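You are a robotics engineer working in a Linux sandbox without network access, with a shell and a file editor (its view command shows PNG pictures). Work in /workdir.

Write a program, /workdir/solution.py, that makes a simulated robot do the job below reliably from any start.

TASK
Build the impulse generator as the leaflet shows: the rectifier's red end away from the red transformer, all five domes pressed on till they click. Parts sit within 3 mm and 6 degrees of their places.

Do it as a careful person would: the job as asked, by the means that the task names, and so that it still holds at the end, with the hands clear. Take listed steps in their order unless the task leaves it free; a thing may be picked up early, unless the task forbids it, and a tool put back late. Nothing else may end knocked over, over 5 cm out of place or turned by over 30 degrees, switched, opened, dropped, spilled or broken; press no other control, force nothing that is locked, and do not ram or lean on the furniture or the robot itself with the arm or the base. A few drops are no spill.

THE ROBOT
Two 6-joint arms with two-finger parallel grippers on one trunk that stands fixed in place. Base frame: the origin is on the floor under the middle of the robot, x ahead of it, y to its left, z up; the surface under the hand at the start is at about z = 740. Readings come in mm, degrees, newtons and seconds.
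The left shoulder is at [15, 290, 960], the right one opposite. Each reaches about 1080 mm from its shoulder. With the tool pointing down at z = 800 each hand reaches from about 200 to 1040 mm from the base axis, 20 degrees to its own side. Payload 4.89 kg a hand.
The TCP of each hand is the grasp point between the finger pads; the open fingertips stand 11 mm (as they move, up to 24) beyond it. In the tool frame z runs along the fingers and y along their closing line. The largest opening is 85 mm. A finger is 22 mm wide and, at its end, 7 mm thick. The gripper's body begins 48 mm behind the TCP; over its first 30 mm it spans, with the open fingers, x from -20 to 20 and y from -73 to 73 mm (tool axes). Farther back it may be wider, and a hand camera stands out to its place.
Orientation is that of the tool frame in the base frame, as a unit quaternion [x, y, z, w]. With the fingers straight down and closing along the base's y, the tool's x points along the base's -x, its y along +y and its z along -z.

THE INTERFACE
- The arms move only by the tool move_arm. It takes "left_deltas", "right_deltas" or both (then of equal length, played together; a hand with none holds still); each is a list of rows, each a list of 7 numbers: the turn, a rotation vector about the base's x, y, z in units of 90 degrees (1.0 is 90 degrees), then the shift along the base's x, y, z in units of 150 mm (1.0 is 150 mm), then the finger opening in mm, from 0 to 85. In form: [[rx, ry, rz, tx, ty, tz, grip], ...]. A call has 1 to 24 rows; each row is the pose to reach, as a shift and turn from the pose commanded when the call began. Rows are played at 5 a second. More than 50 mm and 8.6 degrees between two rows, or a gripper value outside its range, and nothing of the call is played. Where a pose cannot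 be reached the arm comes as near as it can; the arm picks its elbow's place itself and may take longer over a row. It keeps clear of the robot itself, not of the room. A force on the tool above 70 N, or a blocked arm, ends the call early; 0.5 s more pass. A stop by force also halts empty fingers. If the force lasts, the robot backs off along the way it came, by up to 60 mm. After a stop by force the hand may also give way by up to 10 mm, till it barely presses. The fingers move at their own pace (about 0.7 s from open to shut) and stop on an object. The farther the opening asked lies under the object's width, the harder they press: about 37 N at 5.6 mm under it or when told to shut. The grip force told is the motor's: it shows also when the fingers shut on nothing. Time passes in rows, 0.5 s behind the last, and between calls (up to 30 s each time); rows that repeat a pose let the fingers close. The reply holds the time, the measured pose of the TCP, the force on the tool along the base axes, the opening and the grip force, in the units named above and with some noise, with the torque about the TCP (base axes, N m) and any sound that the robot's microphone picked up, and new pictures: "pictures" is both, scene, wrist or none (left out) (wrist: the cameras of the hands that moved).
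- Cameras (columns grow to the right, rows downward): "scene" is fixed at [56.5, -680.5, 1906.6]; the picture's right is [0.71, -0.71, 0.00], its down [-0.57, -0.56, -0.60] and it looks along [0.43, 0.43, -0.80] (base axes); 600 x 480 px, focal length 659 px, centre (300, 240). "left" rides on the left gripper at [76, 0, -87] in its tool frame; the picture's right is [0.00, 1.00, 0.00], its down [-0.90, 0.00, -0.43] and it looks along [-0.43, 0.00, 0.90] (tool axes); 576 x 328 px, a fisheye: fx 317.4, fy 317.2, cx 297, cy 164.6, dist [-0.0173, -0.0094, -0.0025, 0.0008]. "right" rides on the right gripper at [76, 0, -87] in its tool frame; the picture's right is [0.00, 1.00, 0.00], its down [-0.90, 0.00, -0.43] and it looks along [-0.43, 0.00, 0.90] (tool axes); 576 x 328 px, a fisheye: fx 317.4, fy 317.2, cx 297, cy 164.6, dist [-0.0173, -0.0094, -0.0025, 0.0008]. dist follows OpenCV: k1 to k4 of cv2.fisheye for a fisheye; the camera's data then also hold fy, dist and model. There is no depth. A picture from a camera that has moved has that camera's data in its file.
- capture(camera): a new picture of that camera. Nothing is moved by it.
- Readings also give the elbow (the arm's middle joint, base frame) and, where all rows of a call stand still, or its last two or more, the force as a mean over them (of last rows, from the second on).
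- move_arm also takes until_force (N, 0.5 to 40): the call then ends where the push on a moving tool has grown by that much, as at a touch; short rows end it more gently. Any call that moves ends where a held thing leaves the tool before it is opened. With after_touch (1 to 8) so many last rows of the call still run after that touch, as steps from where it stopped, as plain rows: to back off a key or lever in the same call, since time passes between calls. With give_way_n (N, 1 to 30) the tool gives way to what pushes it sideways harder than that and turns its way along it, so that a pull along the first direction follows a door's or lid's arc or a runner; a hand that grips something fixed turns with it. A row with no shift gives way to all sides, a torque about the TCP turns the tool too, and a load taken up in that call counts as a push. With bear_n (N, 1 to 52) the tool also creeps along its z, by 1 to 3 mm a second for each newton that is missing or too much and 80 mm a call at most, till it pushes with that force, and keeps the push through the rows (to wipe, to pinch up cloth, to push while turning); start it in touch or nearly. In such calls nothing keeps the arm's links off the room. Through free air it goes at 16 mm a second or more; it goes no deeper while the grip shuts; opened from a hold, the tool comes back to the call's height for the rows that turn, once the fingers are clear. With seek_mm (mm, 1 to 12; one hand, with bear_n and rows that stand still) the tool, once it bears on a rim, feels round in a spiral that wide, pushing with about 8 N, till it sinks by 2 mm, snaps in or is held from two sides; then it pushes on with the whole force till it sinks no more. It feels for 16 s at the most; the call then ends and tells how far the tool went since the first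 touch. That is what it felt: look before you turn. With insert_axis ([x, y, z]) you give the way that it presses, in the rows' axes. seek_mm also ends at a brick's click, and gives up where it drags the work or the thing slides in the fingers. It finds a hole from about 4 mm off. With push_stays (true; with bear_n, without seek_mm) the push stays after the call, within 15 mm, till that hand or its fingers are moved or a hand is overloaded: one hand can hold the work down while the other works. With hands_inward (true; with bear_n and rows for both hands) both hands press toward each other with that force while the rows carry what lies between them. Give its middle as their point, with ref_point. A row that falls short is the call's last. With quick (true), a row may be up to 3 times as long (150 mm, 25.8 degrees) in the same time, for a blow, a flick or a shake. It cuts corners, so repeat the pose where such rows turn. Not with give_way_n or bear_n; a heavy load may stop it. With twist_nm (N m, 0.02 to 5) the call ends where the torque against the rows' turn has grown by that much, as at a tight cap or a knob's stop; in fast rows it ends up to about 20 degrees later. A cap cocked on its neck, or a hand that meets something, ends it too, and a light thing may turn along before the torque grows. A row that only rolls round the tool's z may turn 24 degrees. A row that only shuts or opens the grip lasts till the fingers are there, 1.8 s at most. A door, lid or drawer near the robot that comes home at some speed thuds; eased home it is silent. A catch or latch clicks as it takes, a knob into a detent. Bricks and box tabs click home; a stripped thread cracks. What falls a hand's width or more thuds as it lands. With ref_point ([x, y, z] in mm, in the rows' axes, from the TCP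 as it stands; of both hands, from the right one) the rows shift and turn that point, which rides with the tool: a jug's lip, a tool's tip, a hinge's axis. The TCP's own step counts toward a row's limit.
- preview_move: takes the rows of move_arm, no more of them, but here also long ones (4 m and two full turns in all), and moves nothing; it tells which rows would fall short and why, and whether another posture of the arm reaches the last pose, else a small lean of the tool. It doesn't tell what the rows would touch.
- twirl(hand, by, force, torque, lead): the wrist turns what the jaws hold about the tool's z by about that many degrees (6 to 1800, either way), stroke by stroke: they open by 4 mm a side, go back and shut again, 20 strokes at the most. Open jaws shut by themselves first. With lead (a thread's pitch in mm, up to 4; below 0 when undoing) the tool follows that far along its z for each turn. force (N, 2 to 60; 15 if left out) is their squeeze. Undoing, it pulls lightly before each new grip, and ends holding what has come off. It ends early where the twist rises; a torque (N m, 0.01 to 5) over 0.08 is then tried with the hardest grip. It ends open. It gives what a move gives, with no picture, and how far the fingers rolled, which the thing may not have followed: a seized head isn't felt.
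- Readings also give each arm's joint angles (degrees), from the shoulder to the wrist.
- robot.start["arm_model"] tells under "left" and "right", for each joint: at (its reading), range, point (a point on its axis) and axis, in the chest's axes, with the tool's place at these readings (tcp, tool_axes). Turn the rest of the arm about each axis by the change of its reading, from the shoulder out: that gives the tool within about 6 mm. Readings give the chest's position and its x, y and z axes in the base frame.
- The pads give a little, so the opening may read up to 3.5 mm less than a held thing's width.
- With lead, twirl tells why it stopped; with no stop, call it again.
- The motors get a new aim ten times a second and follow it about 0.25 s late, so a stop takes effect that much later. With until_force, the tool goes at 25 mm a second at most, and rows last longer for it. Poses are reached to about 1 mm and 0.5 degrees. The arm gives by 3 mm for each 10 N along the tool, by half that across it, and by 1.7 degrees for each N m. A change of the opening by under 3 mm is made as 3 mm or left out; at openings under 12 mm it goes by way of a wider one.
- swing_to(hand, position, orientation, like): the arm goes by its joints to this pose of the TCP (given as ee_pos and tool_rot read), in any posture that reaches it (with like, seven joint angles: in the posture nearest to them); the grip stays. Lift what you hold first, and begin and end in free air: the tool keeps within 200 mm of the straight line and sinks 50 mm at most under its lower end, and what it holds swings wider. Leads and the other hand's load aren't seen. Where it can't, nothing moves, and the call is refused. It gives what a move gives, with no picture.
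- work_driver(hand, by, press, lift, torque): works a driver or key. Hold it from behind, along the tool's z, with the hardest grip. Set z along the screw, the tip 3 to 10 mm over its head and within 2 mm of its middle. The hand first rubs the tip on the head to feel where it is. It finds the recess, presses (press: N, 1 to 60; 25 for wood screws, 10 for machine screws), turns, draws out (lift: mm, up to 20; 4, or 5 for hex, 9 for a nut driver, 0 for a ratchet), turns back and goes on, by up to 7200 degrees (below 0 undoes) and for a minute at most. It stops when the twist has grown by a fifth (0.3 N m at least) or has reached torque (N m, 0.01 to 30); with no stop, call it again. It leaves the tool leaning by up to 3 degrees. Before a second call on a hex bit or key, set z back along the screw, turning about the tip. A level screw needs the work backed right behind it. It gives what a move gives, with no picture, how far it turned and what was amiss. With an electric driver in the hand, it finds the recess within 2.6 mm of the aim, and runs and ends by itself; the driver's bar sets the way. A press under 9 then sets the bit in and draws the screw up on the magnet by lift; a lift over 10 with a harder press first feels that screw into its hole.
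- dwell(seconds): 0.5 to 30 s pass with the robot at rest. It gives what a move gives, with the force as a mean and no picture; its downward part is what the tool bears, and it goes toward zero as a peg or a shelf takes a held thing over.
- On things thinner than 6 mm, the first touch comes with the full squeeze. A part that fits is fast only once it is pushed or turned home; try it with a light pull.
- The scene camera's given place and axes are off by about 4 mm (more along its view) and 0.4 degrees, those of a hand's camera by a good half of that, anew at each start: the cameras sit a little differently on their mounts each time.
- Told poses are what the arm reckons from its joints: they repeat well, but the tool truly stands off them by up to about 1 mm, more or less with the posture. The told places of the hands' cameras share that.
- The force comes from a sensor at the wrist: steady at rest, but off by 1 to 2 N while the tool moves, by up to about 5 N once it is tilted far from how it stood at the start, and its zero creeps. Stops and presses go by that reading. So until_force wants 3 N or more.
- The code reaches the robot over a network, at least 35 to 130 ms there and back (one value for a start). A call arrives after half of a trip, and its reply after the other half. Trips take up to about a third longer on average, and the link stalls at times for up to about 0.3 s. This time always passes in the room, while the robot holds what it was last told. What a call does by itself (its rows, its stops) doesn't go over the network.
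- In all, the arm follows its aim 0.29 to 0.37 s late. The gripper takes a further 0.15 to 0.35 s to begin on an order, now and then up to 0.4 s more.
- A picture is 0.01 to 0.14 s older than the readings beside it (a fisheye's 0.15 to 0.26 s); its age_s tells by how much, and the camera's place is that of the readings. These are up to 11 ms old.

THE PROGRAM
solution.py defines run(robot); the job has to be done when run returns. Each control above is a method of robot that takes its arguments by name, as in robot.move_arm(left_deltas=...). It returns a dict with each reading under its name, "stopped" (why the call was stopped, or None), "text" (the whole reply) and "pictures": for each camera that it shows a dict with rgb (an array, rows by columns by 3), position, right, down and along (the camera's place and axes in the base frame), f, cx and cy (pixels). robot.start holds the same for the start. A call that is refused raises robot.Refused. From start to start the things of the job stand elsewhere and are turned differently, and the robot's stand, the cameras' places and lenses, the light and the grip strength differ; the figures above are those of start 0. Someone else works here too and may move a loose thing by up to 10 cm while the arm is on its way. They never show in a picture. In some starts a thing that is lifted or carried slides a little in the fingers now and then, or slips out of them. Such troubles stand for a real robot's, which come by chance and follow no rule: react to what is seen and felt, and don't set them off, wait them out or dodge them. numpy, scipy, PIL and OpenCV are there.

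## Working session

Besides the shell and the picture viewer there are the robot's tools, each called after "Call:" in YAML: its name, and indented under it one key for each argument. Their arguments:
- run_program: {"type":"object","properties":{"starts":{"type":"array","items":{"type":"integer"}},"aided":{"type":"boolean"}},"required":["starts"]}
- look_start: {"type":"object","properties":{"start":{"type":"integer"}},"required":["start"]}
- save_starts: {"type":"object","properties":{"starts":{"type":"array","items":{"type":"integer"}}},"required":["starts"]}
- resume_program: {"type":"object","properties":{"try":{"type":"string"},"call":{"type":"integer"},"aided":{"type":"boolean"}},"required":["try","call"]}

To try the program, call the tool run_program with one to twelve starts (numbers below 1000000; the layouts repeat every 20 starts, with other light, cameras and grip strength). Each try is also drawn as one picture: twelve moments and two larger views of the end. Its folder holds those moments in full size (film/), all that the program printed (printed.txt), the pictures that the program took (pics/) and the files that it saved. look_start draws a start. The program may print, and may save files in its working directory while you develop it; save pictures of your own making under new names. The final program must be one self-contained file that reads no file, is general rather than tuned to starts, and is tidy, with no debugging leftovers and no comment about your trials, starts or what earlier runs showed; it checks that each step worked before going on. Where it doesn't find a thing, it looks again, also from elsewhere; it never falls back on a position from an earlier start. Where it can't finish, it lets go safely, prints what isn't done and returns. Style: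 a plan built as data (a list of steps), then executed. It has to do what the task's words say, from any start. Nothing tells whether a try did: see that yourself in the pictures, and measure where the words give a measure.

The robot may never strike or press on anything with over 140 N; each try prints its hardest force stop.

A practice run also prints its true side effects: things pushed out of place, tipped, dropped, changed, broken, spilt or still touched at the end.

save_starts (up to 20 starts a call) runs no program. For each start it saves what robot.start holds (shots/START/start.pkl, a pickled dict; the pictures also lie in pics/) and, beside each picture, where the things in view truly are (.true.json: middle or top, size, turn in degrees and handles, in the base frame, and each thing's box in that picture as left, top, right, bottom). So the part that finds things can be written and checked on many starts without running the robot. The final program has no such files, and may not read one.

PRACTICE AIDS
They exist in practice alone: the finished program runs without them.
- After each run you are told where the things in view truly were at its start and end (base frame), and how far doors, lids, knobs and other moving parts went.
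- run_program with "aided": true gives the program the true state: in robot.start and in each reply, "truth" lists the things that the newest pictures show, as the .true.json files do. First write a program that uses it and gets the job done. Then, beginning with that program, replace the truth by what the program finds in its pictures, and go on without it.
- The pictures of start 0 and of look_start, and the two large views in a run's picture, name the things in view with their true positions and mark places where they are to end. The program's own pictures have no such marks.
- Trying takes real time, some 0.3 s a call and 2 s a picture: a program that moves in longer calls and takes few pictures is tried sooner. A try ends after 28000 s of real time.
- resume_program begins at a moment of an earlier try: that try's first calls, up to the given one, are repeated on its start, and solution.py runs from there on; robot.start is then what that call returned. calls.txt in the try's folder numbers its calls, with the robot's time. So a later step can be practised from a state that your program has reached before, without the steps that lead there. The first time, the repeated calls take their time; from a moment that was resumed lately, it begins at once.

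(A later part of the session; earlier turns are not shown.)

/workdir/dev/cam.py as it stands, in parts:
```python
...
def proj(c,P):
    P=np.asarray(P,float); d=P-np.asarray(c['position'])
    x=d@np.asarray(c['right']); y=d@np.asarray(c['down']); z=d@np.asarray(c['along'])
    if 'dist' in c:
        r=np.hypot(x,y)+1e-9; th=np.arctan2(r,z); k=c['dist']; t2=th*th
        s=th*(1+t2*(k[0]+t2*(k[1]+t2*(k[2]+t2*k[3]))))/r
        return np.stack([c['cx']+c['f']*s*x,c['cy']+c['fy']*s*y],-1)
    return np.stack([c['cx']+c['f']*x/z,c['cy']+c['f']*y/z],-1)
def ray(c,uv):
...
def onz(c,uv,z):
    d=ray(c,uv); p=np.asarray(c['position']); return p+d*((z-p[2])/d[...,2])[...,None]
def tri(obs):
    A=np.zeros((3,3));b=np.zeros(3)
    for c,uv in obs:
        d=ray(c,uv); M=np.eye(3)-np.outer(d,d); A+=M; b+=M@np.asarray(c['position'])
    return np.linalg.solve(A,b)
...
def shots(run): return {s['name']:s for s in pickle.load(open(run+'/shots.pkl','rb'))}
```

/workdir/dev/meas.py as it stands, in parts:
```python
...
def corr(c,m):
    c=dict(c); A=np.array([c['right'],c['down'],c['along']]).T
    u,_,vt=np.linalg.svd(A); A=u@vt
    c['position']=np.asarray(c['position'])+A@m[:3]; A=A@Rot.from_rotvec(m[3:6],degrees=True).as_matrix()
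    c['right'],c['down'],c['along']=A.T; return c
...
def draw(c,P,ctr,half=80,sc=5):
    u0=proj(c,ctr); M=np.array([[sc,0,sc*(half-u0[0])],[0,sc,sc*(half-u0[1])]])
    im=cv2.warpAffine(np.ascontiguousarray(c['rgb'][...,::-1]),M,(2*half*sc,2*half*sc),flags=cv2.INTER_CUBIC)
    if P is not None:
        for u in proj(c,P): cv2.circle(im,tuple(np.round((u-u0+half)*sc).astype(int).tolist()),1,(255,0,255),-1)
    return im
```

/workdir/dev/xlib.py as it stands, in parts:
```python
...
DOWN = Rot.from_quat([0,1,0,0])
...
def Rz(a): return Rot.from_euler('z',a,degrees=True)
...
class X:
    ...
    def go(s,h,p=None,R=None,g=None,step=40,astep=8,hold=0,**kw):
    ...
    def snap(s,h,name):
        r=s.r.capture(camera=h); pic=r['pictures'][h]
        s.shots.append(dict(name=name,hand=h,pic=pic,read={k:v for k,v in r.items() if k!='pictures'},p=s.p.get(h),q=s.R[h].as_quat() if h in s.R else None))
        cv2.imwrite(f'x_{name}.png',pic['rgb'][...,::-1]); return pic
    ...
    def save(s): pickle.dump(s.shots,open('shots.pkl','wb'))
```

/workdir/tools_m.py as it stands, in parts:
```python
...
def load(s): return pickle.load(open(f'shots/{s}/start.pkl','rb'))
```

View /workdir/pics/m.png

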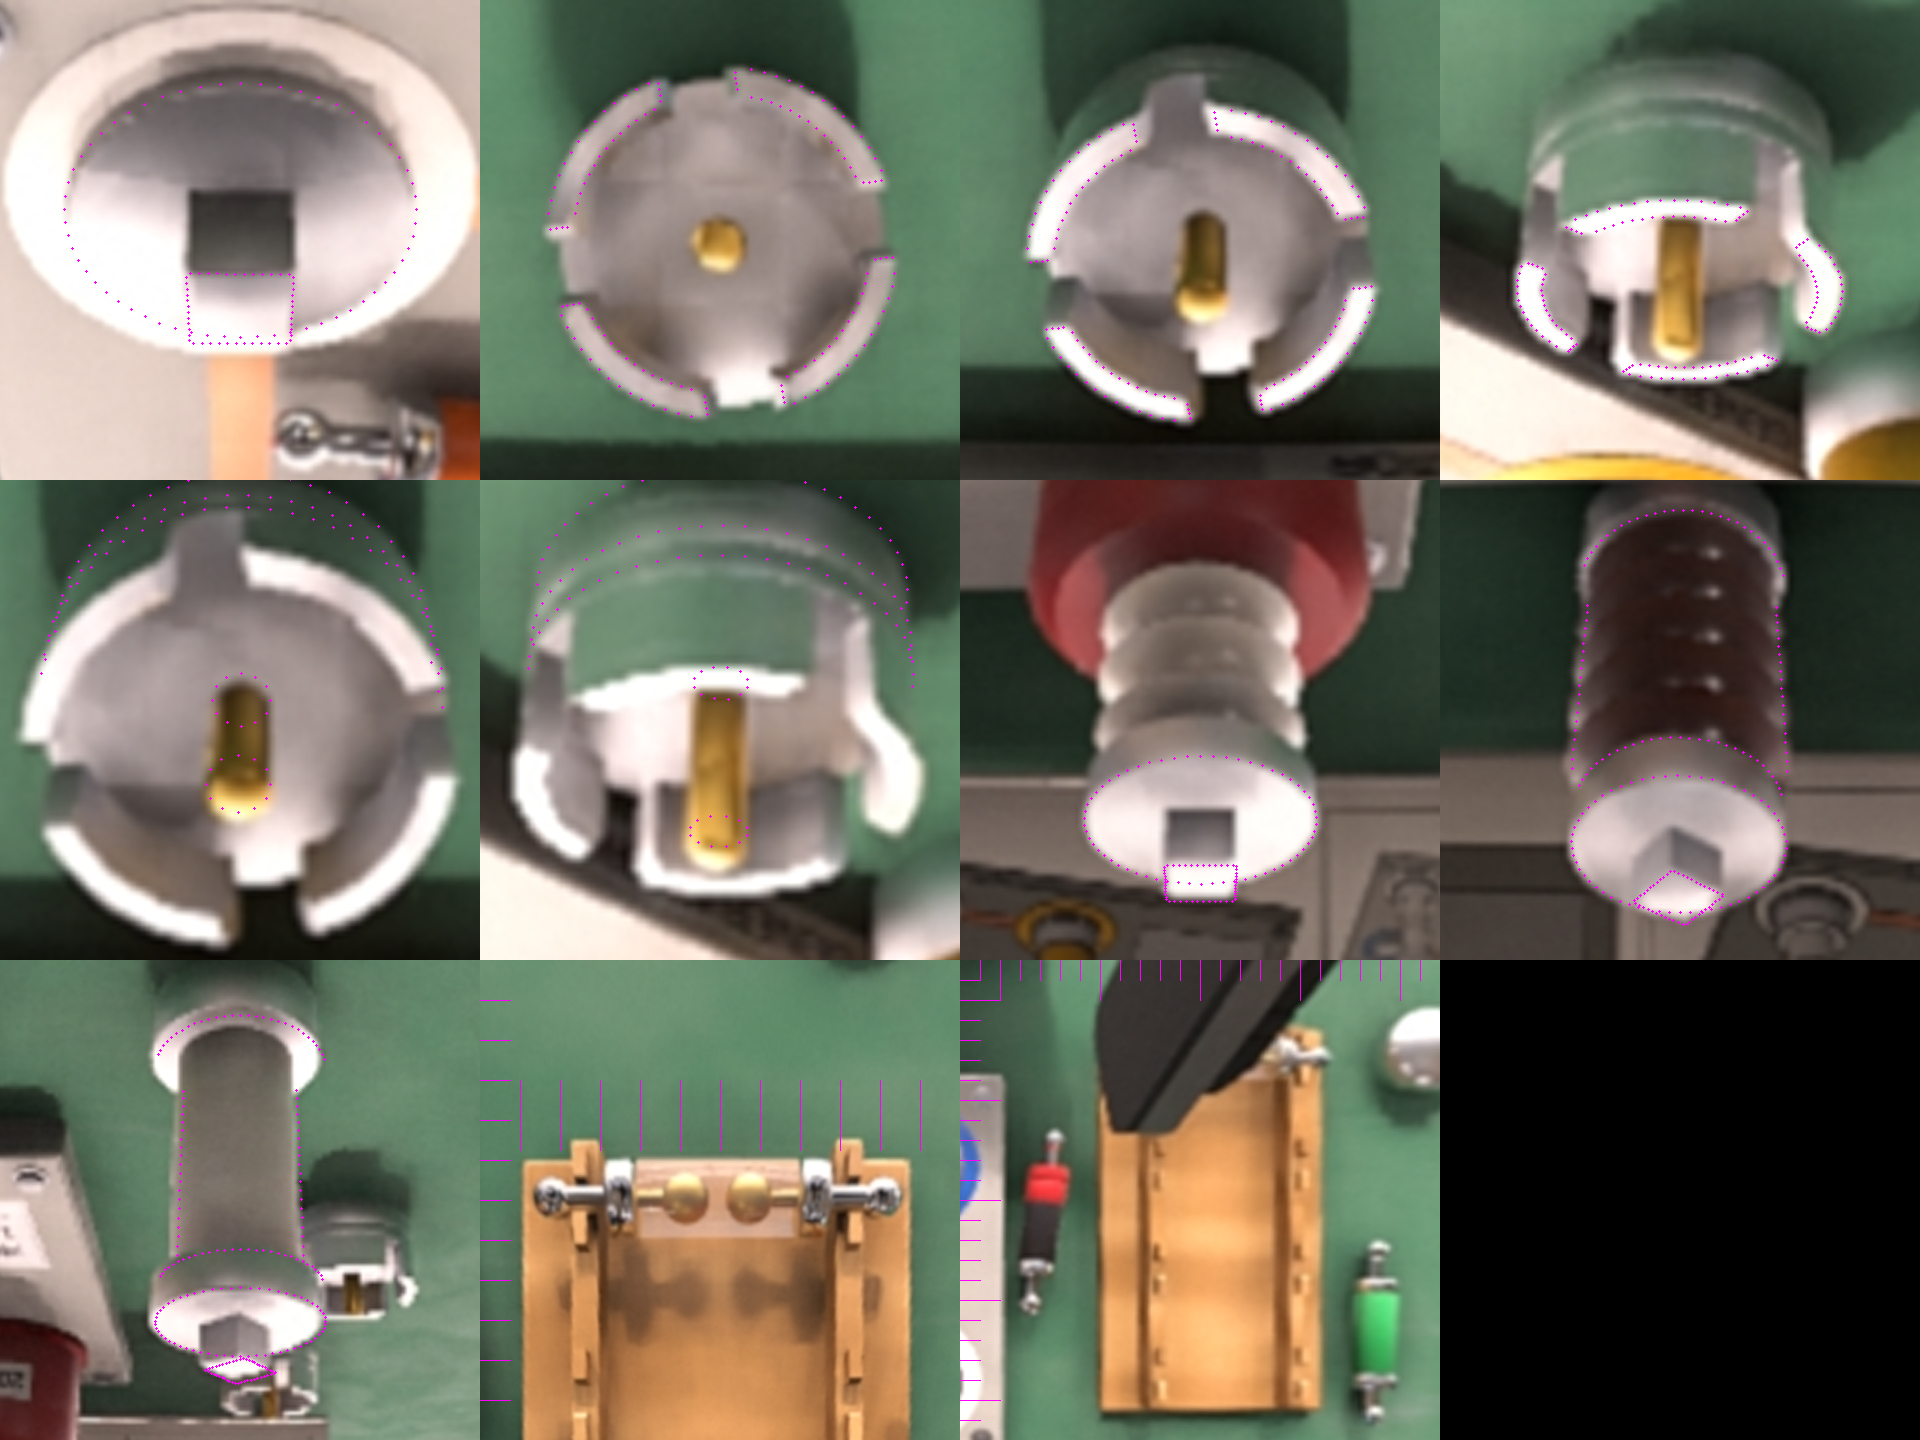

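```bash
cd /workdir; cat > dev/e3.py <<'E'
def run(robot):
    x=X(robot); h='right'
    def st(tag):
        l=x.last; print(tag,'p',l[h+'_ee_pos'],'F',l[h+'_wrist_force'],'M',l[h+'_moment'],'w',l[h+'_grip_width'],l[h+'_grip_force'],l['stopped'],[t for t in l['text'].split('\n') if not t.startswith(('left_','right_','time','chest','right joints'))])
    def touch(z,f=6,step=4):
        p=x.p[h].copy(); p[2]=z; x.go(h,p,step=step,until_force=f)
    def up(z): p=x.p[h].copy(); p[2]=z; x.go(h,p)
    x.go('left',[450,500,1100])
    x.go(h,[600,-420,900]); 
    for g in (85,60,42,30,18,0):
        x.go(h,[600,-420,775],g=g,hold=3); touch(745); st(f'tip{g}'); up(775)
    x.go(h,[600,-420,920],g=60)
    x.go(h,[576.2,23.8,920],Rz(-34)*DOWN)
    x.go(h,[576.2,23.8,815],hold=1); x.snap(h,'colpre'); st('pre')
    x.go(h,g=0,hold=5); st('grip'); x.snap(h,'colgrip')
    up(880); x.go(h,hold=2); x.snap(h,'collift'); st('lift')
    px,py=640.26,9.8
    for dx,dy,da in [(0,0,0),(.8,0,0),(1.5,0,0),(2.5,0,0),(-.8,0,0),(-1.5,0,0),(-2.5,0,0),(0,1.5,0),(0,-1.5,0),(0,0,5),(0,0,-5),(0,0,9),(0,0,-9),(0,0,14)]:
        x.go(h,[px+dx,py+dy,855],Rz(da)*DOWN,hold=1)
        if (dx,dy,da)==(0,0,0): x.snap(h,'colover')
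        touch(828); st(f'col {dx} {dy} {da}'); up(855)
    x.go(h,[px,py,855],DOWN,hold=1); touch(828); x.snap(h,'colin'); x.go(h,g=60,hold=3); st('open'); up(930)
    x.go(h,[558.3,-53.75,930],Rz(9)*DOWN); x.go(h,[558.3,-53.75,768]); x.go(h,g=0,hold=5); st('cupgrip'); x.snap(h,'cupgrip')
    up(900); x.go(h,hold=2); x.snap(h,'cuplift')
    for dx,dy,da in [(0,0,0),(.8,0,0),(1.5,0,0),(2.5,0,0),(-.8,0,0),(-1.5,0,0),(-2.5,0,0),(0,1.5,0),(0,-1.5,0),(0,0,5),(0,0,-5),(0,0,9),(0,0,-9),(0,0,14)]:
        x.go(h,[px+dx,py+dy,887],Rz(da)*DOWN,hold=1)
        if (dx,dy,da)==(0,0,0): x.snap(h,'cupover')
        touch(865); st(f'cup {dx} {dy} {da}'); up(887)
    x.go(h,[px,py,887],DOWN,hold=1); touch(865); x.snap(h,'cupin'); x.go(h,g=60,hold=3); st('open'); up(940); x.go(h,hold=2); x.snap(h,'cupon')
    x.go(h,[572,-196,940]); x.go(h,[572,-196,764]); x.go(h,g=0,hold=5); st('domegrip'); x.snap(h,'domegrip')
    up(930); x.go(h,hold=2); x.snap(h,'domelift')
    for dx,dy in [(0,0),(1,0),(2,0),(3.5,0),(-1,0),(-2,0),(-3.5,0),(0,0)]:
        x.go(h,[px+dx,py+dy,908],hold=1); touch(880,4,2); st(f'dome {dx} {dy}'); up(908)
    touch(880,4,2)
    for i in range(14):
        p=x.p[h].copy(); p[2]-=1.2; x.go(h,p,hold=2); st('press')
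    x.snap(h,'domein')
    x.go(h,g=60,hold=3); st('open'); up(940); x.go(h,hold=2); x.snap(h,'domeon')
    x.go(h,[663,-326,940],g=40); x.go(h,[663,-326,765]); x.go(h,g=0,hold=5); st('stickgrip'); x.snap(h,'stickgrip'); up(800); x.go(h,hold=2); x.snap(h,'sticklift'); touch(760); x.go(h,g=40,hold=3); up(940)
    x.save()
E
cat dev/xlib.py dev/e3.py > solution.py
```

```text
(no output)
```

Call:
run_program:
  starts: [4]

```text
start 4: the program ran to its end; ended at 274 s after 195 calls; force stops 0; side effects: none; picture: runs/005_start4/film.png
truly, at the start (base frame, mm): support insulator middle [812.0, 6.0, 787.0], turned -128.0 degrees; blue capacitor middle [672.0, 390.0, 787.0], turned 129.0 degrees; tail resistor middle [556.0, 209.0, 787.0], turned 38.0 degrees; yellow capacitor middle [576.0, 24.0, 787.0], turned 146.0 degrees; connecting cup middle [558.0, -54.0, 757.0], turned 99.0 degrees; connecting cup middle [542.0, 120.0, 757.0], turned -143.0 degrees; connecting cup middle [779.0, 223.0, 757.0], turned -13.0 degrees; connecting cup middle [563.0, 321.0, 757.0], turned 96.0 degrees; connecting cup middle [667.0, 248.0, 757.0], turned -36.0 degrees; rectifier stick middle [718.0, -160.0, 749.0], turned -8.0 degrees; green resistor middle [663.0, -326.0, 749.0], turned 178.0 degrees; spark gap tube middle [794.0, -246.0, 766.0], turned -90.0 degrees; orange resistor middle [692.0, -45.0, 763.0], turned 78.0 degrees; corona dome middle [803.0, -350.0, 752.0], turned -140.0 degrees; corona dome middle [572.0, -196.0, 752.0], turned 110.0 degrees; corona dome middle [531.0, -295.0, 752.0], turned -161.0 degrees
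truly, at the end (base frame, mm): support insulator middle [812.0, 6.0, 787.0], turned -128.0 degrees; blue capacitor middle [672.0, 390.0, 787.0], turned 129.0 degrees; tail resistor middle [556.0, 209.0, 787.0], turned 38.0 degrees; yellow capacitor middle [640.0, 10.0, 807.0], turned 180.0 degrees; connecting cup middle [640.0, 9.0, 862.0], turned 90.0 degrees; connecting cup middle [542.0, 120.0, 757.0], turned -143.0 degrees; connecting cup middle [779.0, 223.0, 757.0], turned -13.0 degrees; connecting cup middle [563.0, 321.0, 757.0], turned 96.0 degrees; connecting cup middle [667.0, 248.0, 757.0], turned -36.0 degrees; rectifier stick middle [718.0, -160.0, 749.0], turned -8.0 degrees; green resistor middle [663.0, -327.0, 749.0], turned 180.0 degrees; spark gap tube middle [795.0, -245.0, 766.0], turned -90.0 degrees; orange resistor middle [692.0, -45.0, 763.0], turned 78.0 degrees; corona dome middle [803.0, -350.0, 752.0], turned -140.0 degrees; corona dome middle [640.0, 9.0, 883.0], turned 110.0 degrees; corona dome middle [531.0, -295.0, 752.0], turned -161.0 degrees
topped in row 9 (right hand): the force on the tool changed by as much as was asked; the commanded pose now lies on the row's line, as far along as the tool got ["stopped in row 9 (right hand): the force on the tool changed by as much as was asked; the commanded pose now lies on the row's line, as far along as the tool got"]
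stopped stopped in row 9 (right hand): the force on the tool changed by as much as was asked; the commanded pose now lies on the row's line, as far along as the tool got
press p [640.5, 9.6, 896.3] F [-0.3, 0.5, 3.2] M [-0.08, -0.01, 0.01] w 42.1 42.3 None []
off right [0.2 0.1 2.3]
press p [640.7, 9.7, 896.2] F [-0.3, 0.4, 5.2] M [-0.07, 0.0, 0.01] w 42.1 42.5 None []
off right [-0.1  0.   3.5]
press p [640.4, 9.6, 896.2] F [-0.4, 0.1, 8.8] M [-0.05, 0.03, 0.0] w 42.1 42.4 None []
off right [0.  0.1 4.7]
press p [640.5, 9.7, 896.2] F [-0.1, 0.4, 8.9] M [-0.07, 0.03, 0.01] w 42.1 42.0 None []
off right [0.2 0.2 5.8]
press p [640.7, 9.8, 896.1] F [-2.0, -0.7, 13.1] M [-0.06, 0.03, 0.01] w 42.1 42.5 None []
off right [-0.2  0.1  7. ]
press p [640.3, 9.7, 896.1] F [0.3, 0.6, 14.6] M [-0.05, 0.01, 0.0] w 42.1 42.6 None []
off right [0.2 0.3 8.1]
press p [640.7, 9.9, 896.0] F [-2.0, -0.8, 16.9] M [-0.07, 0.04, 0.01] w 42.1 42.6 None []
off right [-0.2  0.1  8.2]
press p [640.3, 9.7, 894.9] F [-0.2, 0.8, 16.9] M [-0.08, 0.03, 0.01] w 42.1 42.3 None ['heard: snap']
off right [-0.2  0.1  9.4]
press p [640.3, 9.7, 894.9] F [-2.0, 1.0, 18.7] M [-0.08, 0.04, 0.0] w 42.1 42.4 None []
off right [-0.2  0.1 10.6]
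press p [640.3, 9.7, 894.9] F [-3.0, 0.7, 22.8] M [-0.11, 0.04, 0.0] w 42.1 42.5 None []
off right [-0.1  0.1 11.7]
press p [640.4, 9.7, 894.8] F [-3.1, 0.0, 24.9] M [-0.06, 0.08, 0.01] w 42.1 42.1 None []
off right [-0.1  0.1 12.9]
press p [640.4, 9.7, 894.8] F [-3.6, -0.1, 26.9] M [-0.05, 0.07, 0.02] w 42.1 43.2 None []
off right [ 0.4  0.1 11.1]
press p [640.9, 9.7, 891.8] F [-1.7, 0.2, 22.5] M [0.02, 0.05, 0.06] w 42.1 42.2 None []
off right [ 0.4  0.  11.5]
press p [640.9, 9.6, 891.0] F [0.2, -0.1, 21.8] M [0.0, 0.03, 0.05] w 42.1 41.9 None []
off right [ 0.3 -0.1 11.3]
open p [640.8, 9.5, 890.8] F [-0.2, 0.1, 0.4] M [0.0, -0.02, 0.0] w 60.8 0.1 None []
off right [0.7 0.  4.3]
stickgrip p [662.4, -326.3, 765.4] F [0.1, 0.1, 0.6] M [0.02, 0.05, 0.0] w 17.6 43.0 None []
stopped stopped in row 10 (right hand): the force on the tool changed by as much as was asked; the commanded pose now lies on the row's line, as far along as the tool got
```

```bash
cd /workdir; grep -v -e '^stopped' -e '^off' runs/005_start4/printed.txt | sed -e 's/stopped in row.*/TOUCH/' | head -60; python3 - <<'E'
import cv2,numpy as np
R='runs/005_start4'
def m(names,out):
    ims=[]
    for n in names:
        i=cv2.imread(f'{R}/x_{n}.png')[88:328,177:417]; i=cv2.resize(i,None,fx=1.6,fy=1.6,interpolation=cv2.INTER_CUBIC); cv2.putText(i,n,(4,14),0,0.5,(0,255,255),1); ims.append(i)
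    while len(ims)%5: ims.append(ims[0]*0)
    cv2.imwrite(out,np.vstack([np.hstack(ims[i:i+5]) for i in range(0,len(ims),5)]))
m('colpre colgrip collift colover colin cupgrip cuplift cupover cupin cupon domegrip domelift domein domeon sticklift'.split(),'pics/m.png')
E
```

```text
tip85 p [600.0, -420.0, 750.6] F [-0.3, -0.7, 1.4] M [0.05, -0.02, 0.0] w 85.3 0.6 TOUCH
tip60 p [599.7, -419.7, 758.8] F [0.3, -0.3, 0.7] M [0.03, 0.01, -0.01] w 60.5 0.3 TOUCH
tip42 p [600.8, -419.8, 762.1] F [-0.5, -0.3, 0.9] M [0.03, -0.04, 0.01] w 42.5 0.1 TOUCH
tip30 p [599.4, -420.5, 763.3] F [-0.1, -0.1, 1.4] M [0.01, 0.01, 0.0] w 30.2 0.1 TOUCH
tip18 p [600.1, -419.5, 764.0] F [-0.2, -0.2, 1.3] M [0.03, 0.0, 0.0] w 18.4 0.0 TOUCH
tip0 p [599.9, -420.2, 763.7] F [-0.3, 0.4, 0.8] M [-0.01, -0.05, 0.0] w 0.0 32.0 TOUCH
pre p [576.2, 23.6, 814.6] F [-0.6, -0.5, 0.6] M [0.07, -0.08, 0.0] w 60.8 0.1 None []
grip p [576.3, 23.6, 814.9] F [-0.1, -0.3, 0.7] M [0.05, -0.04, 0.0] w 36.0 42.1 None []
lift p [576.3, 23.6, 879.6] F [0.1, -0.4, -2.0] M [0.07, 0.01, -0.02] w 36.0 42.4 None []
col 0 0 0 p [640.8, 9.8, 834.9] F [-0.7, 0.4, 1.0] M [-0.09, -0.08, -0.02] w 36.0 42.1 TOUCH
col 0.8 0 0 p [640.7, 9.9, 834.6] F [-0.4, 0.3, 1.4] M [-0.08, -0.03, -0.01] w 36.0 42.3 TOUCH
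col 1.5 0 0 p [641.6, 9.5, 847.1] F [-0.7, 0.3, -1.8] M [-0.04, -0.07, -0.01] w 36.0 42.5 TOUCH
col 2.5 0 0 p [642.6, 10.3, 848.1] F [-0.2, 0.1, -1.4] M [-0.01, -0.02, -0.01] w 36.0 42.3 TOUCH
col -0.8 0 0 p [640.2, 9.6, 834.9] F [0.4, 0.6, 0.9] M [-0.07, -0.04, -0.01] w 36.0 41.3 TOUCH
col -1.5 0 0 p [640.2, 9.5, 846.6] F [2.6, 0.4, -2.4] M [-0.06, -0.28, -0.04] w 36.0 42.4 TOUCH
col -2.5 0 0 p [636.3, 9.7, 849.6] F [-0.2, 0.3, 0.3] M [-0.01, -0.08, 0.0] w 36.0 42.1 TOUCH
col 0 1.5 0 p [640.7, 10.8, 847.7] F [-0.3, -1.9, 0.0] M [-0.17, -0.01, -0.02] w 36.0 41.9 TOUCH
col 0 -1.5 0 p [640.1, 9.2, 834.6] F [0.1, 0.7, 1.1] M [-0.03, -0.07, 0.01] w 36.0 42.5 TOUCH
col 0 0 5 p [640.2, 10.0, 847.2] F [-0.2, 0.7, 0.9] M [0.02, -0.09, -0.02] w 36.0 42.4 TOUCH
col 0 0 -5 p [640.1, 9.6, 847.2] F [0.0, 0.6, 0.6] M [-0.02, -0.09, 0.01] w 36.0 41.9 TOUCH
col 0 0 9 p [640.1, 9.8, 847.5] F [0.0, 0.5, 1.0] M [-0.05, 0.02, -0.02] w 36.0 42.5 TOUCH
col 0 0 -9 p [640.2, 9.7, 847.4] F [-0.2, -0.3, 1.4] M [0.05, -0.07, 0.01] w 36.0 42.4 TOUCH
col 0 0 14 p [640.4, 10.0, 848.0] F [-1.2, 0.4, 1.6] M [-0.07, -0.09, -0.02] w 36.0 42.9 TOUCH
open p [640.6, 10.0, 834.5] F [-0.3, 0.3, 0.2] M [-0.04, -0.03, 0.0] w 60.1 0.0 None []
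cupgrip p [557.7, -54.1, 767.6] F [-0.1, -0.4, 0.5] M [0.05, -0.04, 0.01] w 42.1 42.3 None []
cup 0 0 0 p [640.0, 9.5, 872.5] F [-0.8, 0.3, 0.8] M [-0.01, -0.11, -0.01] w 42.1 42.2 TOUCH
cup 0.8 0 0 p [641.2, 10.2, 872.9] F [-2.5, 0.7, 2.6] M [-0.04, 0.05, 0.01] w 42.1 42.7 TOUCH
cup 1.5 0 0 p [642.1, 9.4, 881.4] F [-0.1, 0.5, 1.4] M [-0.04, -0.03, 0.0] w 42.1 42.5 TOUCH
cup 2.5 0 0 p [642.5, 9.1, 881.6] F [-0.5, 0.7, 1.5] M [-0.1, -0.03, -0.01] w 42.1 42.3 TOUCH
cup -0.8 0 0 p [639.8, 10.1, 872.8] F [-1.0, -0.2, 1.7] M [0.0, -0.09, -0.01] w 42.1 42.8 TOUCH
cup -1.5 0 0 p [639.2, 10.0, 872.5] F [-0.8, 0.3, 0.6] M [0.01, -0.11, 0.0] w 42.1 42.6 TOUCH
cup -2.5 0 0 p [638.6, 10.1, 872.6] F [0.0, 0.2, 1.7] M [-0.03, -0.15, -0.01] w 42.1 42.6 TOUCH
cup 0 1.5 0 p [639.6, 10.8, 879.0] F [-0.3, 0.1, -0.5] M [-0.05, -0.04, -0.02] w 42.1 42.5 TOUCH
cup 0 -1.5 0 p [639.8, 9.3, 872.5] F [-1.0, 0.5, 1.9] M [-0.08, -0.1, -0.01] w 42.1 42.7 TOUCH
cup 0 0 5 p [639.8, 9.2, 879.3] F [-0.6, 0.7, 1.6] M [0.0, 0.01, -0.01] w 42.1 43.2 TOUCH
cup 0 0 -5 p [640.4, 9.9, 879.5] F [-0.9, 0.1, 1.3] M [-0.07, -0.05, 0.01] w 42.1 42.4 TOUCH
cup 0 0 9 p [640.1, 10.0, 879.9] F [-0.5, 0.1, 1.9] M [-0.03, 0.03, -0.02] w 42.1 42.1 TOUCH
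cup 0 0 -9 p [640.6, 9.4, 879.8] F [-0.8, 0.7, 1.6] M [-0.04, -0.01, 0.01] w 42.1 42.8 TOUCH
cup 0 0 14 p [640.2, 9.8, 880.2] F [-0.6, 0.3, 1.6] M [-0.07, 0.03, -0.01] w 42.1 42.5 TOUCH
open p [640.5, 9.4, 872.4] F [-0.5, -0.3, 0.5] M [0.06, -0.07, -0.01] w 59.8 0.1 None []
domegrip p [572.1, -195.5, 763.9] F [-0.3, 0.5, 0.2] M [-0.07, -0.03, 0.0] w 42.1 42.0 None []
dome 0 0 p [640.5, 9.9, 896.2] F [-0.1, 0.4, 1.0] M [-0.06, 0.0, 0.0] w 42.1 42.6 TOUCH
dome 1 0 p [641.5, 9.8, 896.3] F [-0.4, 0.6, 0.7] M [-0.08, -0.04, 0.0] w 42.1 42.0 TOUCH
dome 2 0 p [641.7, 9.9, 896.1] F [-0.6, 0.5, 1.1] M [-0.07, -0.05, 0.0] w 42.1 42.5 TOUCH
dome 3.5 0 p [643.4, 10.0, 896.7] F [-1.1, 0.3, 1.0] M [-0.05, 0.0, 0.0] w 42.1 42.4 TOUCH
dome -1 0 p [640.1, 9.3, 896.2] F [-0.2, 0.5, 1.1] M [-0.07, -0.02, 0.0] w 42.1 42.2 TOUCH
dome -2 0 p [638.6, 9.9, 896.6] F [-0.1, 0.1, 1.7] M [-0.06, -0.17, 0.0] w 42.1 42.4 TOUCH
dome -3.5 0 p [636.3, 10.6, 902.7] F [0.0, 0.0, 1.3] M [0.02, 0.01, 0.0] w 42.1 42.2 TOUCH
dome 0 0 p [640.9, 9.3, 896.2] F [-0.3, 0.9, 0.7] M [-0.11, -0.05, 0.0] w 42.1 42.3 TOUCH
press p [640.5, 9.6, 896.3] F [-0.3, 0.5, 3.2] M [-0.08, -0.01, 0.01] w 42.1 42.3 None []
press p [640.7, 9.7, 896.2] F [-0.3, 0.4, 5.2] M [-0.07, 0.0, 0.01] w 42.1 42.5 None []
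press p [640.4, 9.6, 896.2] F [-0.4, 0.1, 8.8] M [-0.05, 0.03, 0.0] w 42.1 42.4 None []
press p [640.5, 9.7, 896.2] F [-0.1, 0.4, 8.9] M [-0.07, 0.03, 0.01] w 42.1 42.0 None []
press p [640.7, 9.8, 896.1] F [-2.0, -0.7, 13.1] M [-0.06, 0.03, 0.01] w 42.1 42.5 None []
press p [640.3, 9.7, 896.1] F [0.3, 0.6, 14.6] M [-0.05, 0.01, 0.0] w 42.1 42.6 None []
press p [640.7, 9.9, 896.0] F [-2.0, -0.8, 16.9] M [-0.07, 0.04, 0.01] w 42.1 42.6 None []
press p [640.3, 9.7, 894.9] F [-0.2, 0.8, 16.9] M [-0.08, 0.03, 0.01] w 42.1 42.3 None ['heard: snap']
press p [640.3, 9.7, 894.9] F [-2.0, 1.0, 18.7] M [-0.08, 0.04, 0.0] w 42.1 42.4 None []
press p [640.3, 9.7, 894.9] F [-3.0, 0.7, 22.8] M [-0.11, 0.04, 0.0] w 42.1 42.5 None []
press p [640.4, 9.7, 894.8] F [-3.1, 0.0, 24.9] M [-0.06, 0.08, 0.01] w 42.1 42.1 None []
```

View /workdir/pics/m.png

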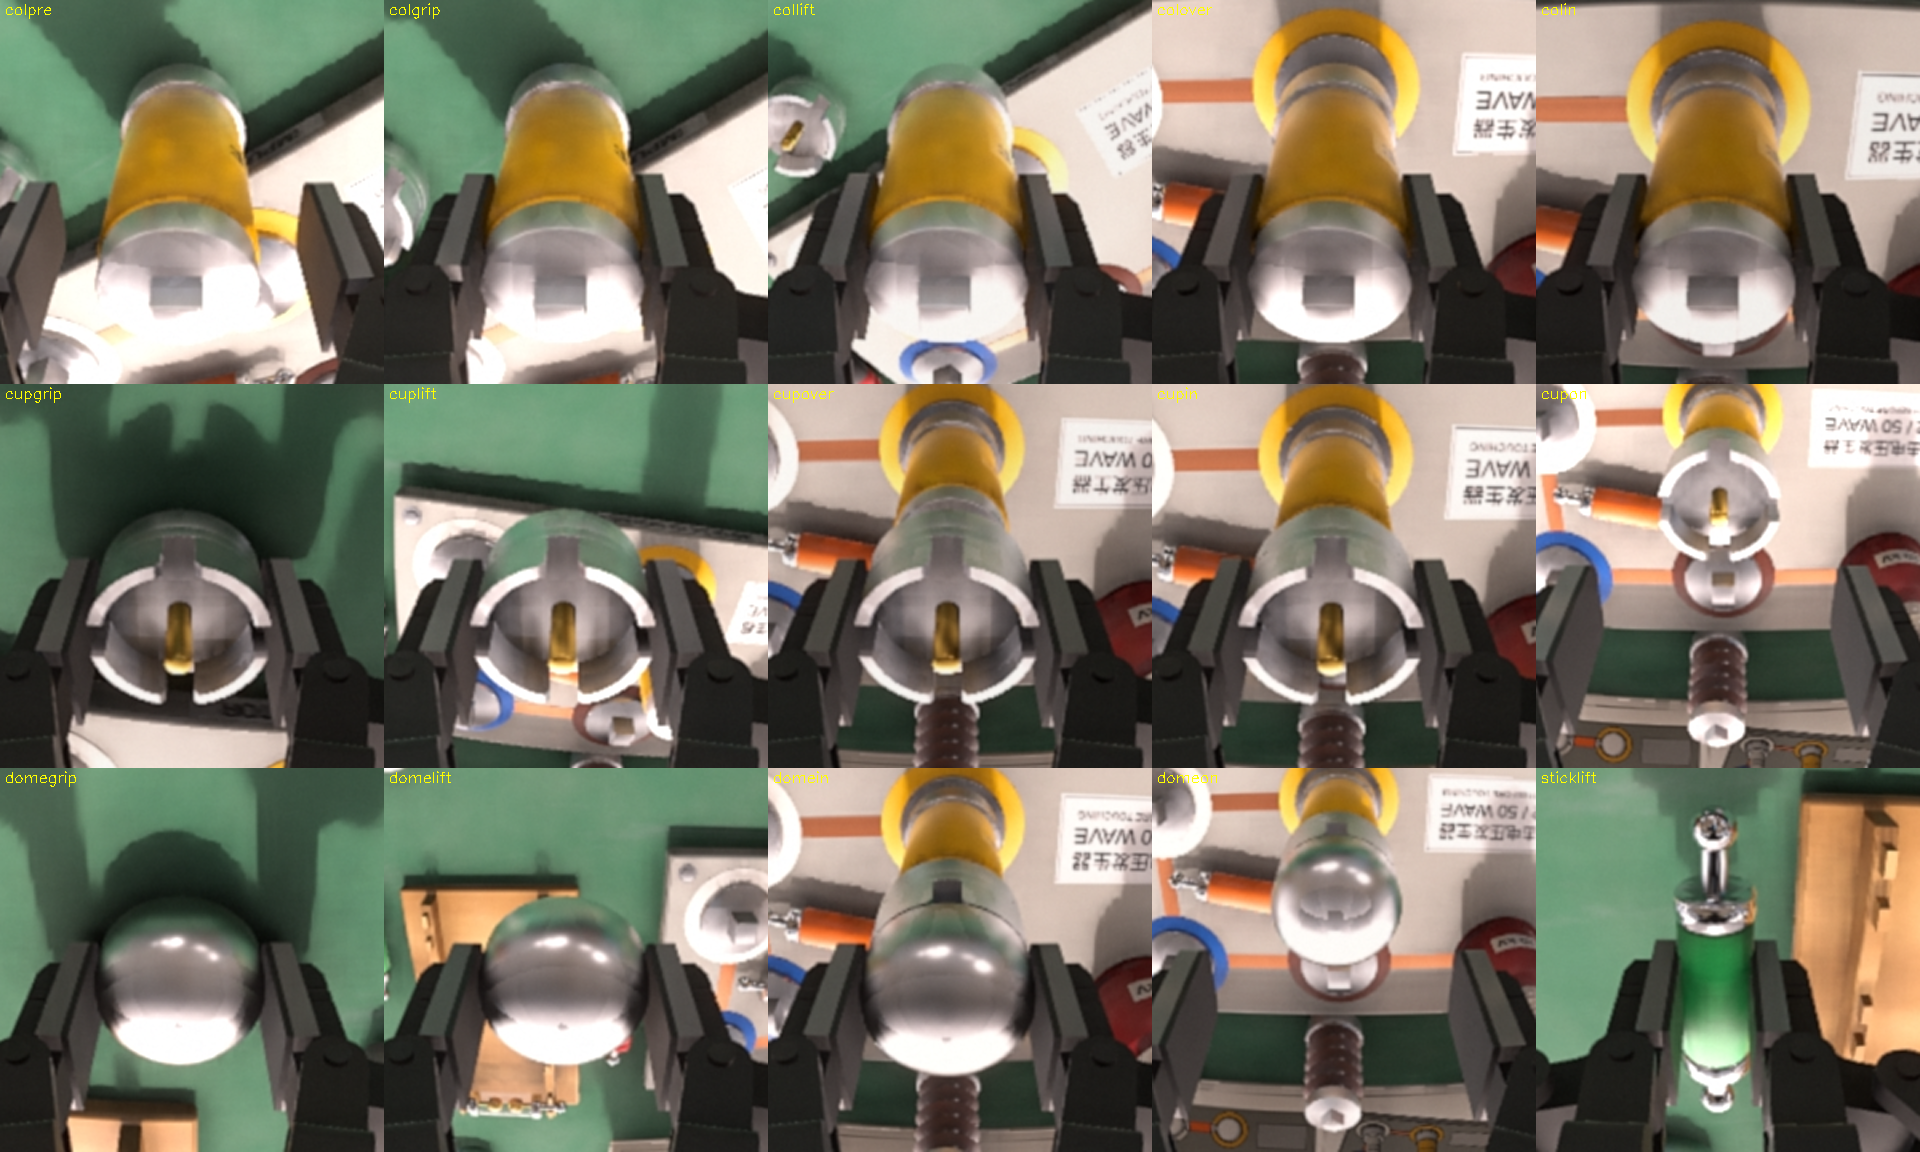

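```bash
cd /workdir; cat > dev/m4.py <<'E'
from meas import *
import pickle
m=np.load('dev/m4.npy'); S0=shots('runs/003_start4'); S=shots('runs/004_start4')
l=corr(S0['leaf0']['pic'],m)
a=onz(l,np.array([294,68])/1.6,740); b=onz(l,np.array([804,96])/1.6,740); print(a,b,np.linalg.norm(a-b))
sc=pickle.load(open('shots/4/start.pkl','rb'))['pictures']['scene']
print(onz(sc,[111,165],740),onz(sc,[343,116],740))
print(tri([(l,np.array([294,68])/1.6),(sc,[343,116])]),tri([(l,np.array([804,96])/1.6),(sc,[111,165])]))
# top corner: ray against the plane through the bottom corner, square to the bottom edge
e=(b-a)/np.linalg.norm(b-a); d=ray(l,np.array([277,481])/1.6); t=((a-l['position'])@e)/(d@e); print('top',l['position']+t*d)
for s,pts in [(18,[(100,66),(355,4),(159,216),(368,163)]),(0,[(369,46),(532,134),(322,158),(468,257)]),(7,[(368,132),(460,202),(320,220),(402,304)])]:
    sc=pickle.load(open(f'shots/{s}/start.pkl','rb'))['pictures']['scene']
    a,b=onz(sc,pts[2],740),onz(sc,pts[3],740); e=(b-a)/np.linalg.norm(b-a)
    def res(p):
        o=np.array([p[0],p[1],740]); e=np.array([np.sin(p[2]),-np.cos(p[2]),0]); f=np.array([np.cos(p[2]),np.sin(p[2]),0])*p[4]+[0,0,p[5]]
        return (proj(sc,[o-e*p[3]/2+f,o+e*p[3]/2+f,o-e*p[3]/2,o+e*p[3]/2])-pts).ravel()
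    r=least_squares(res,[*((a+b)/2)[:2],0,400,100,280]); print(s,r.x.round(2),r.fun.round(1))
# gripper
def tip(w): return np.interp(w,[0,18,30,42,60,85],[23.8,24,23.3,22.1,18.8,10.6])
def boxes(w):
    h,t=w/2,tip(w); B=[]
    for s in(1,-1):
        B+=[((-11,11),(s*h,s*(h+7.5)),(t-32,t)),((-14,14),(s*h,s*(h+18)),(t-44,t-32)),((-20,20),(0,s*(h+32)),(t-62,t-44)),((-20,20),(0,s*max(62,h+32)),(-95,t-62))]
    B+=[((-32,32),(-42,42),(-100,-66)),((-42,42),(-42,42),(-200,-100)),((58,104),(-23,23),(-122,-72))]
    return B
out=[]
for s,h in[(17,'right'),(17,'left'),(10,'left'),(5,'right'),(6,'left'),(16,'right'),(18,'right'),(4,'right')]:
    d=pickle.load(open(f'shots/{s}/start.pkl','rb')); sc=d['pictures']['scene']; R=Rot.from_quat(d[h+'_tool_rot']); p=np.array(d[h+'_ee_pos'])
    ctr=p+[-20,0,70]; sc=dict(sc); sc['rgb']=(255*(sc['rgb']/255.)**.5).astype(np.uint8); im=draw(sc,None,ctr,80,3); u0=proj(sc,ctr)
    for bx in boxes(85):
        C=np.array([[x,y,z] for x in bx[0] for y in bx[1] for z in bx[2]]); U=np.round((proj(sc,R.apply(C)+p)-u0+80)*3).astype(int)
        for i in range(8):
            for k in(1,2,4):
                if not i&k: cv2.line(im,tuple(U[i].tolist()),tuple(U[i|k].tolist()),(255,0,255),1)
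    out.append(im)
cv2.imwrite('pics/m.png',np.vstack([np.hstack(out[i:i+4]) for i in range(0,len(out),4)]))
E
python3 dev/m4.py
```

```text
[ 875.6571045  -163.45339722  740.        ] [881.17178496 262.34334109 740.        ] 425.832448334992
[899.46254664 277.18458001 740.        ] [ 887.11475965 -166.52307261  740.        ]
[ 887.42221465 -168.58441654  729.71964535] [899.71567851 279.44001848 724.39183583]
top [1028.19251337 -165.42895026 1004.8524264 ]
18 [ 6.7523e+02  7.6270e+01 -8.0000e-02  4.1183e+02  1.4417e+02  2.7505e+02] [ 0.9 -0.7  0.6  0.4 -0.9  1.5 -0.9 -1.1]
0 [ 9.0216e+02 -1.3346e+02  3.0000e-02  4.2076e+02  1.4120e+02  2.5723e+02] [-0.9 -1.   1.8  1.6  0.6  1.5 -1.6 -2.2]
7 [8.0296e+02 2.6800e+01 1.7000e-01 4.2090e+02 1.4363e+02 2.6070e+02] [-1.  -0.4  1.   0.5  1.   0.6 -1.  -0.6]
```

View /workdir/pics/m.png

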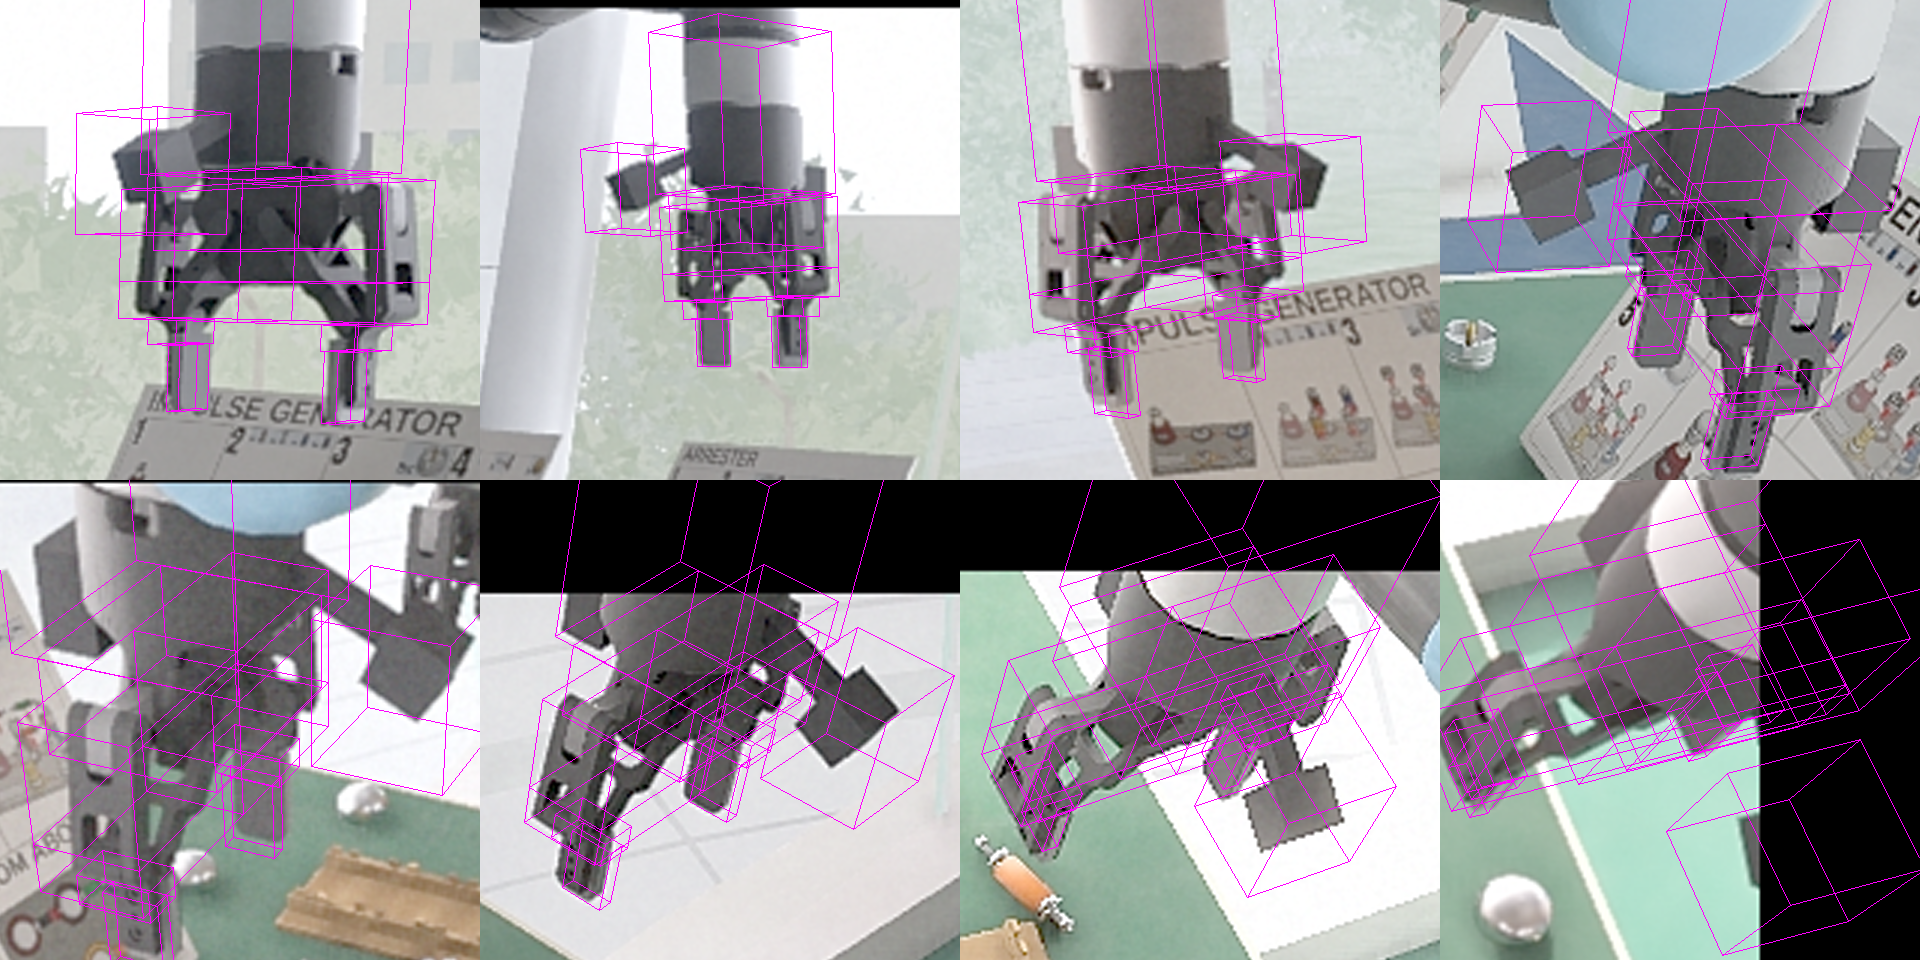

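```bash
cd /workdir; cat > dev/c1.py <<'E'
import sys; sys.path.insert(0,'dev')
from cam import *
out=[]
for s in range(20):
    d=pickle.load(open(f'shots/{s}/start.pkl','rb')); row=[]
    for h in('left','right'):
        c=d['pictures'][h]; im=cv2.GaussianBlur(c['rgb'].astype(np.float32),(0,0),1)
        uv=np.stack(np.meshgrid(np.arange(576),np.arange(328)),-1); P=onz(c,uv,740)
        ok=(P[...,0]>480)&(P[...,0]<850)&(abs(P[...,1])<300)
        a=np.log((im[...,0]+4)/(im[...,1]+4)); b=np.log((im[...,2]+4)/(im[...,1]+4))
        g=ok&(a<-.15)&(b<0)&(im[...,1]>40); n=ok&(abs(a)<.2)&(abs(b)<.2)&(im[...,1]>80)&(im.max(2)<245)
        row+=[np.median(a[g]),np.median(b[g]),np.median(im[...,1][g])/100,np.median(a[n]),np.median(b[n]),np.median(im[...,1][n])/100]
        if s%2==0 and s<20: out.append(cv2.resize(c['rgb'][...,::-1],None,fx=.8,fy=.8,interpolation=cv2.INTER_AREA))
    print(s,np.round(row,2))
cv2.imwrite('pics/m.png',np.vstack([np.hstack(out[i:i+4]) for i in range(0,len(out),4)]))
E
python3 dev/c1.py
```

```text
0 [-0.3  -0.28  1.18  0.11 -0.09  1.6  -0.28 -0.26  1.33  0.11 -0.07  1.7 ]
1 [-0.42 -0.12  0.93 -0.02  0.04  1.41 -0.36 -0.14  0.66  0.03  0.02  1.07]
2 [-0.31 -0.22  1.1   0.06 -0.06  1.46 -0.33 -0.29  0.63  0.07 -0.1   1.26]
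3 [-0.36 -0.2   1.07  0.05 -0.04  1.36 -0.37 -0.27  0.8   0.07 -0.1   1.12]
4 [-0.32 -0.24  1.23  0.11 -0.05  1.49 -0.32 -0.24  1.24  0.09 -0.06  1.58]
5 [-0.44 -0.18  0.92 -0.04 -0.01  1.35 -0.36 -0.23  0.65  0.05 -0.05  1.17]
6 [-0.37 -0.21  0.71  0.03 -0.03  1.11 -0.32 -0.22  0.69  0.07 -0.04  1.15]
7 [-0.36 -0.18  0.66  0.05 -0.01  1.15 -0.42 -0.12  0.76 -0.03  0.04  1.31]
8 [-0.39 -0.17  1.14  0.   -0.01  1.56 -0.37 -0.2   1.05  0.02 -0.02  1.68]
9 [-0.37 -0.21  1.08  0.02 -0.03  1.64 -0.39 -0.19  0.86 -0.   -0.02  1.35]
10 [-0.35 -0.25  1.43  0.06 -0.07  1.5  -0.32 -0.29  0.93  0.1  -0.1   1.31]
11 [-0.45 -0.16  0.83 -0.05  0.01  1.26 -0.4  -0.17  0.81 -0.01 -0.01  1.24]
12 [-0.36 -0.22  0.75  0.04 -0.05  1.17 -0.4  -0.2   0.57  0.01 -0.02  1.  ]
13 [-0.43 -0.17  1.3  -0.02 -0.01  1.47 -0.45 -0.18  0.89 -0.04 -0.01  1.26]
14 [-0.37 -0.23  0.67  0.04 -0.04  1.09 -0.35 -0.2   0.93  0.02 -0.04  1.44]
15 [-0.33 -0.28  0.79  0.07 -0.09  1.2  -0.33 -0.26  0.63  0.07 -0.08  1.09]
16 [-0.34 -0.2   1.04  0.05 -0.04  1.58 -0.38 -0.25  0.52  0.03 -0.07  0.88]
17 [-0.53 -0.12  0.92 -0.1   0.05  1.33 -0.42 -0.18  0.7   0.   -0.    1.14]
18 [-0.43 -0.23  0.85  0.01 -0.06  1.33 -0.38 -0.23  0.91  0.03 -0.06  1.27]
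19 [-0.46 -0.12  1.3  -0.05  0.03  1.8  -0.44 -0.12  0.81 -0.02  0.04  1.22]
```

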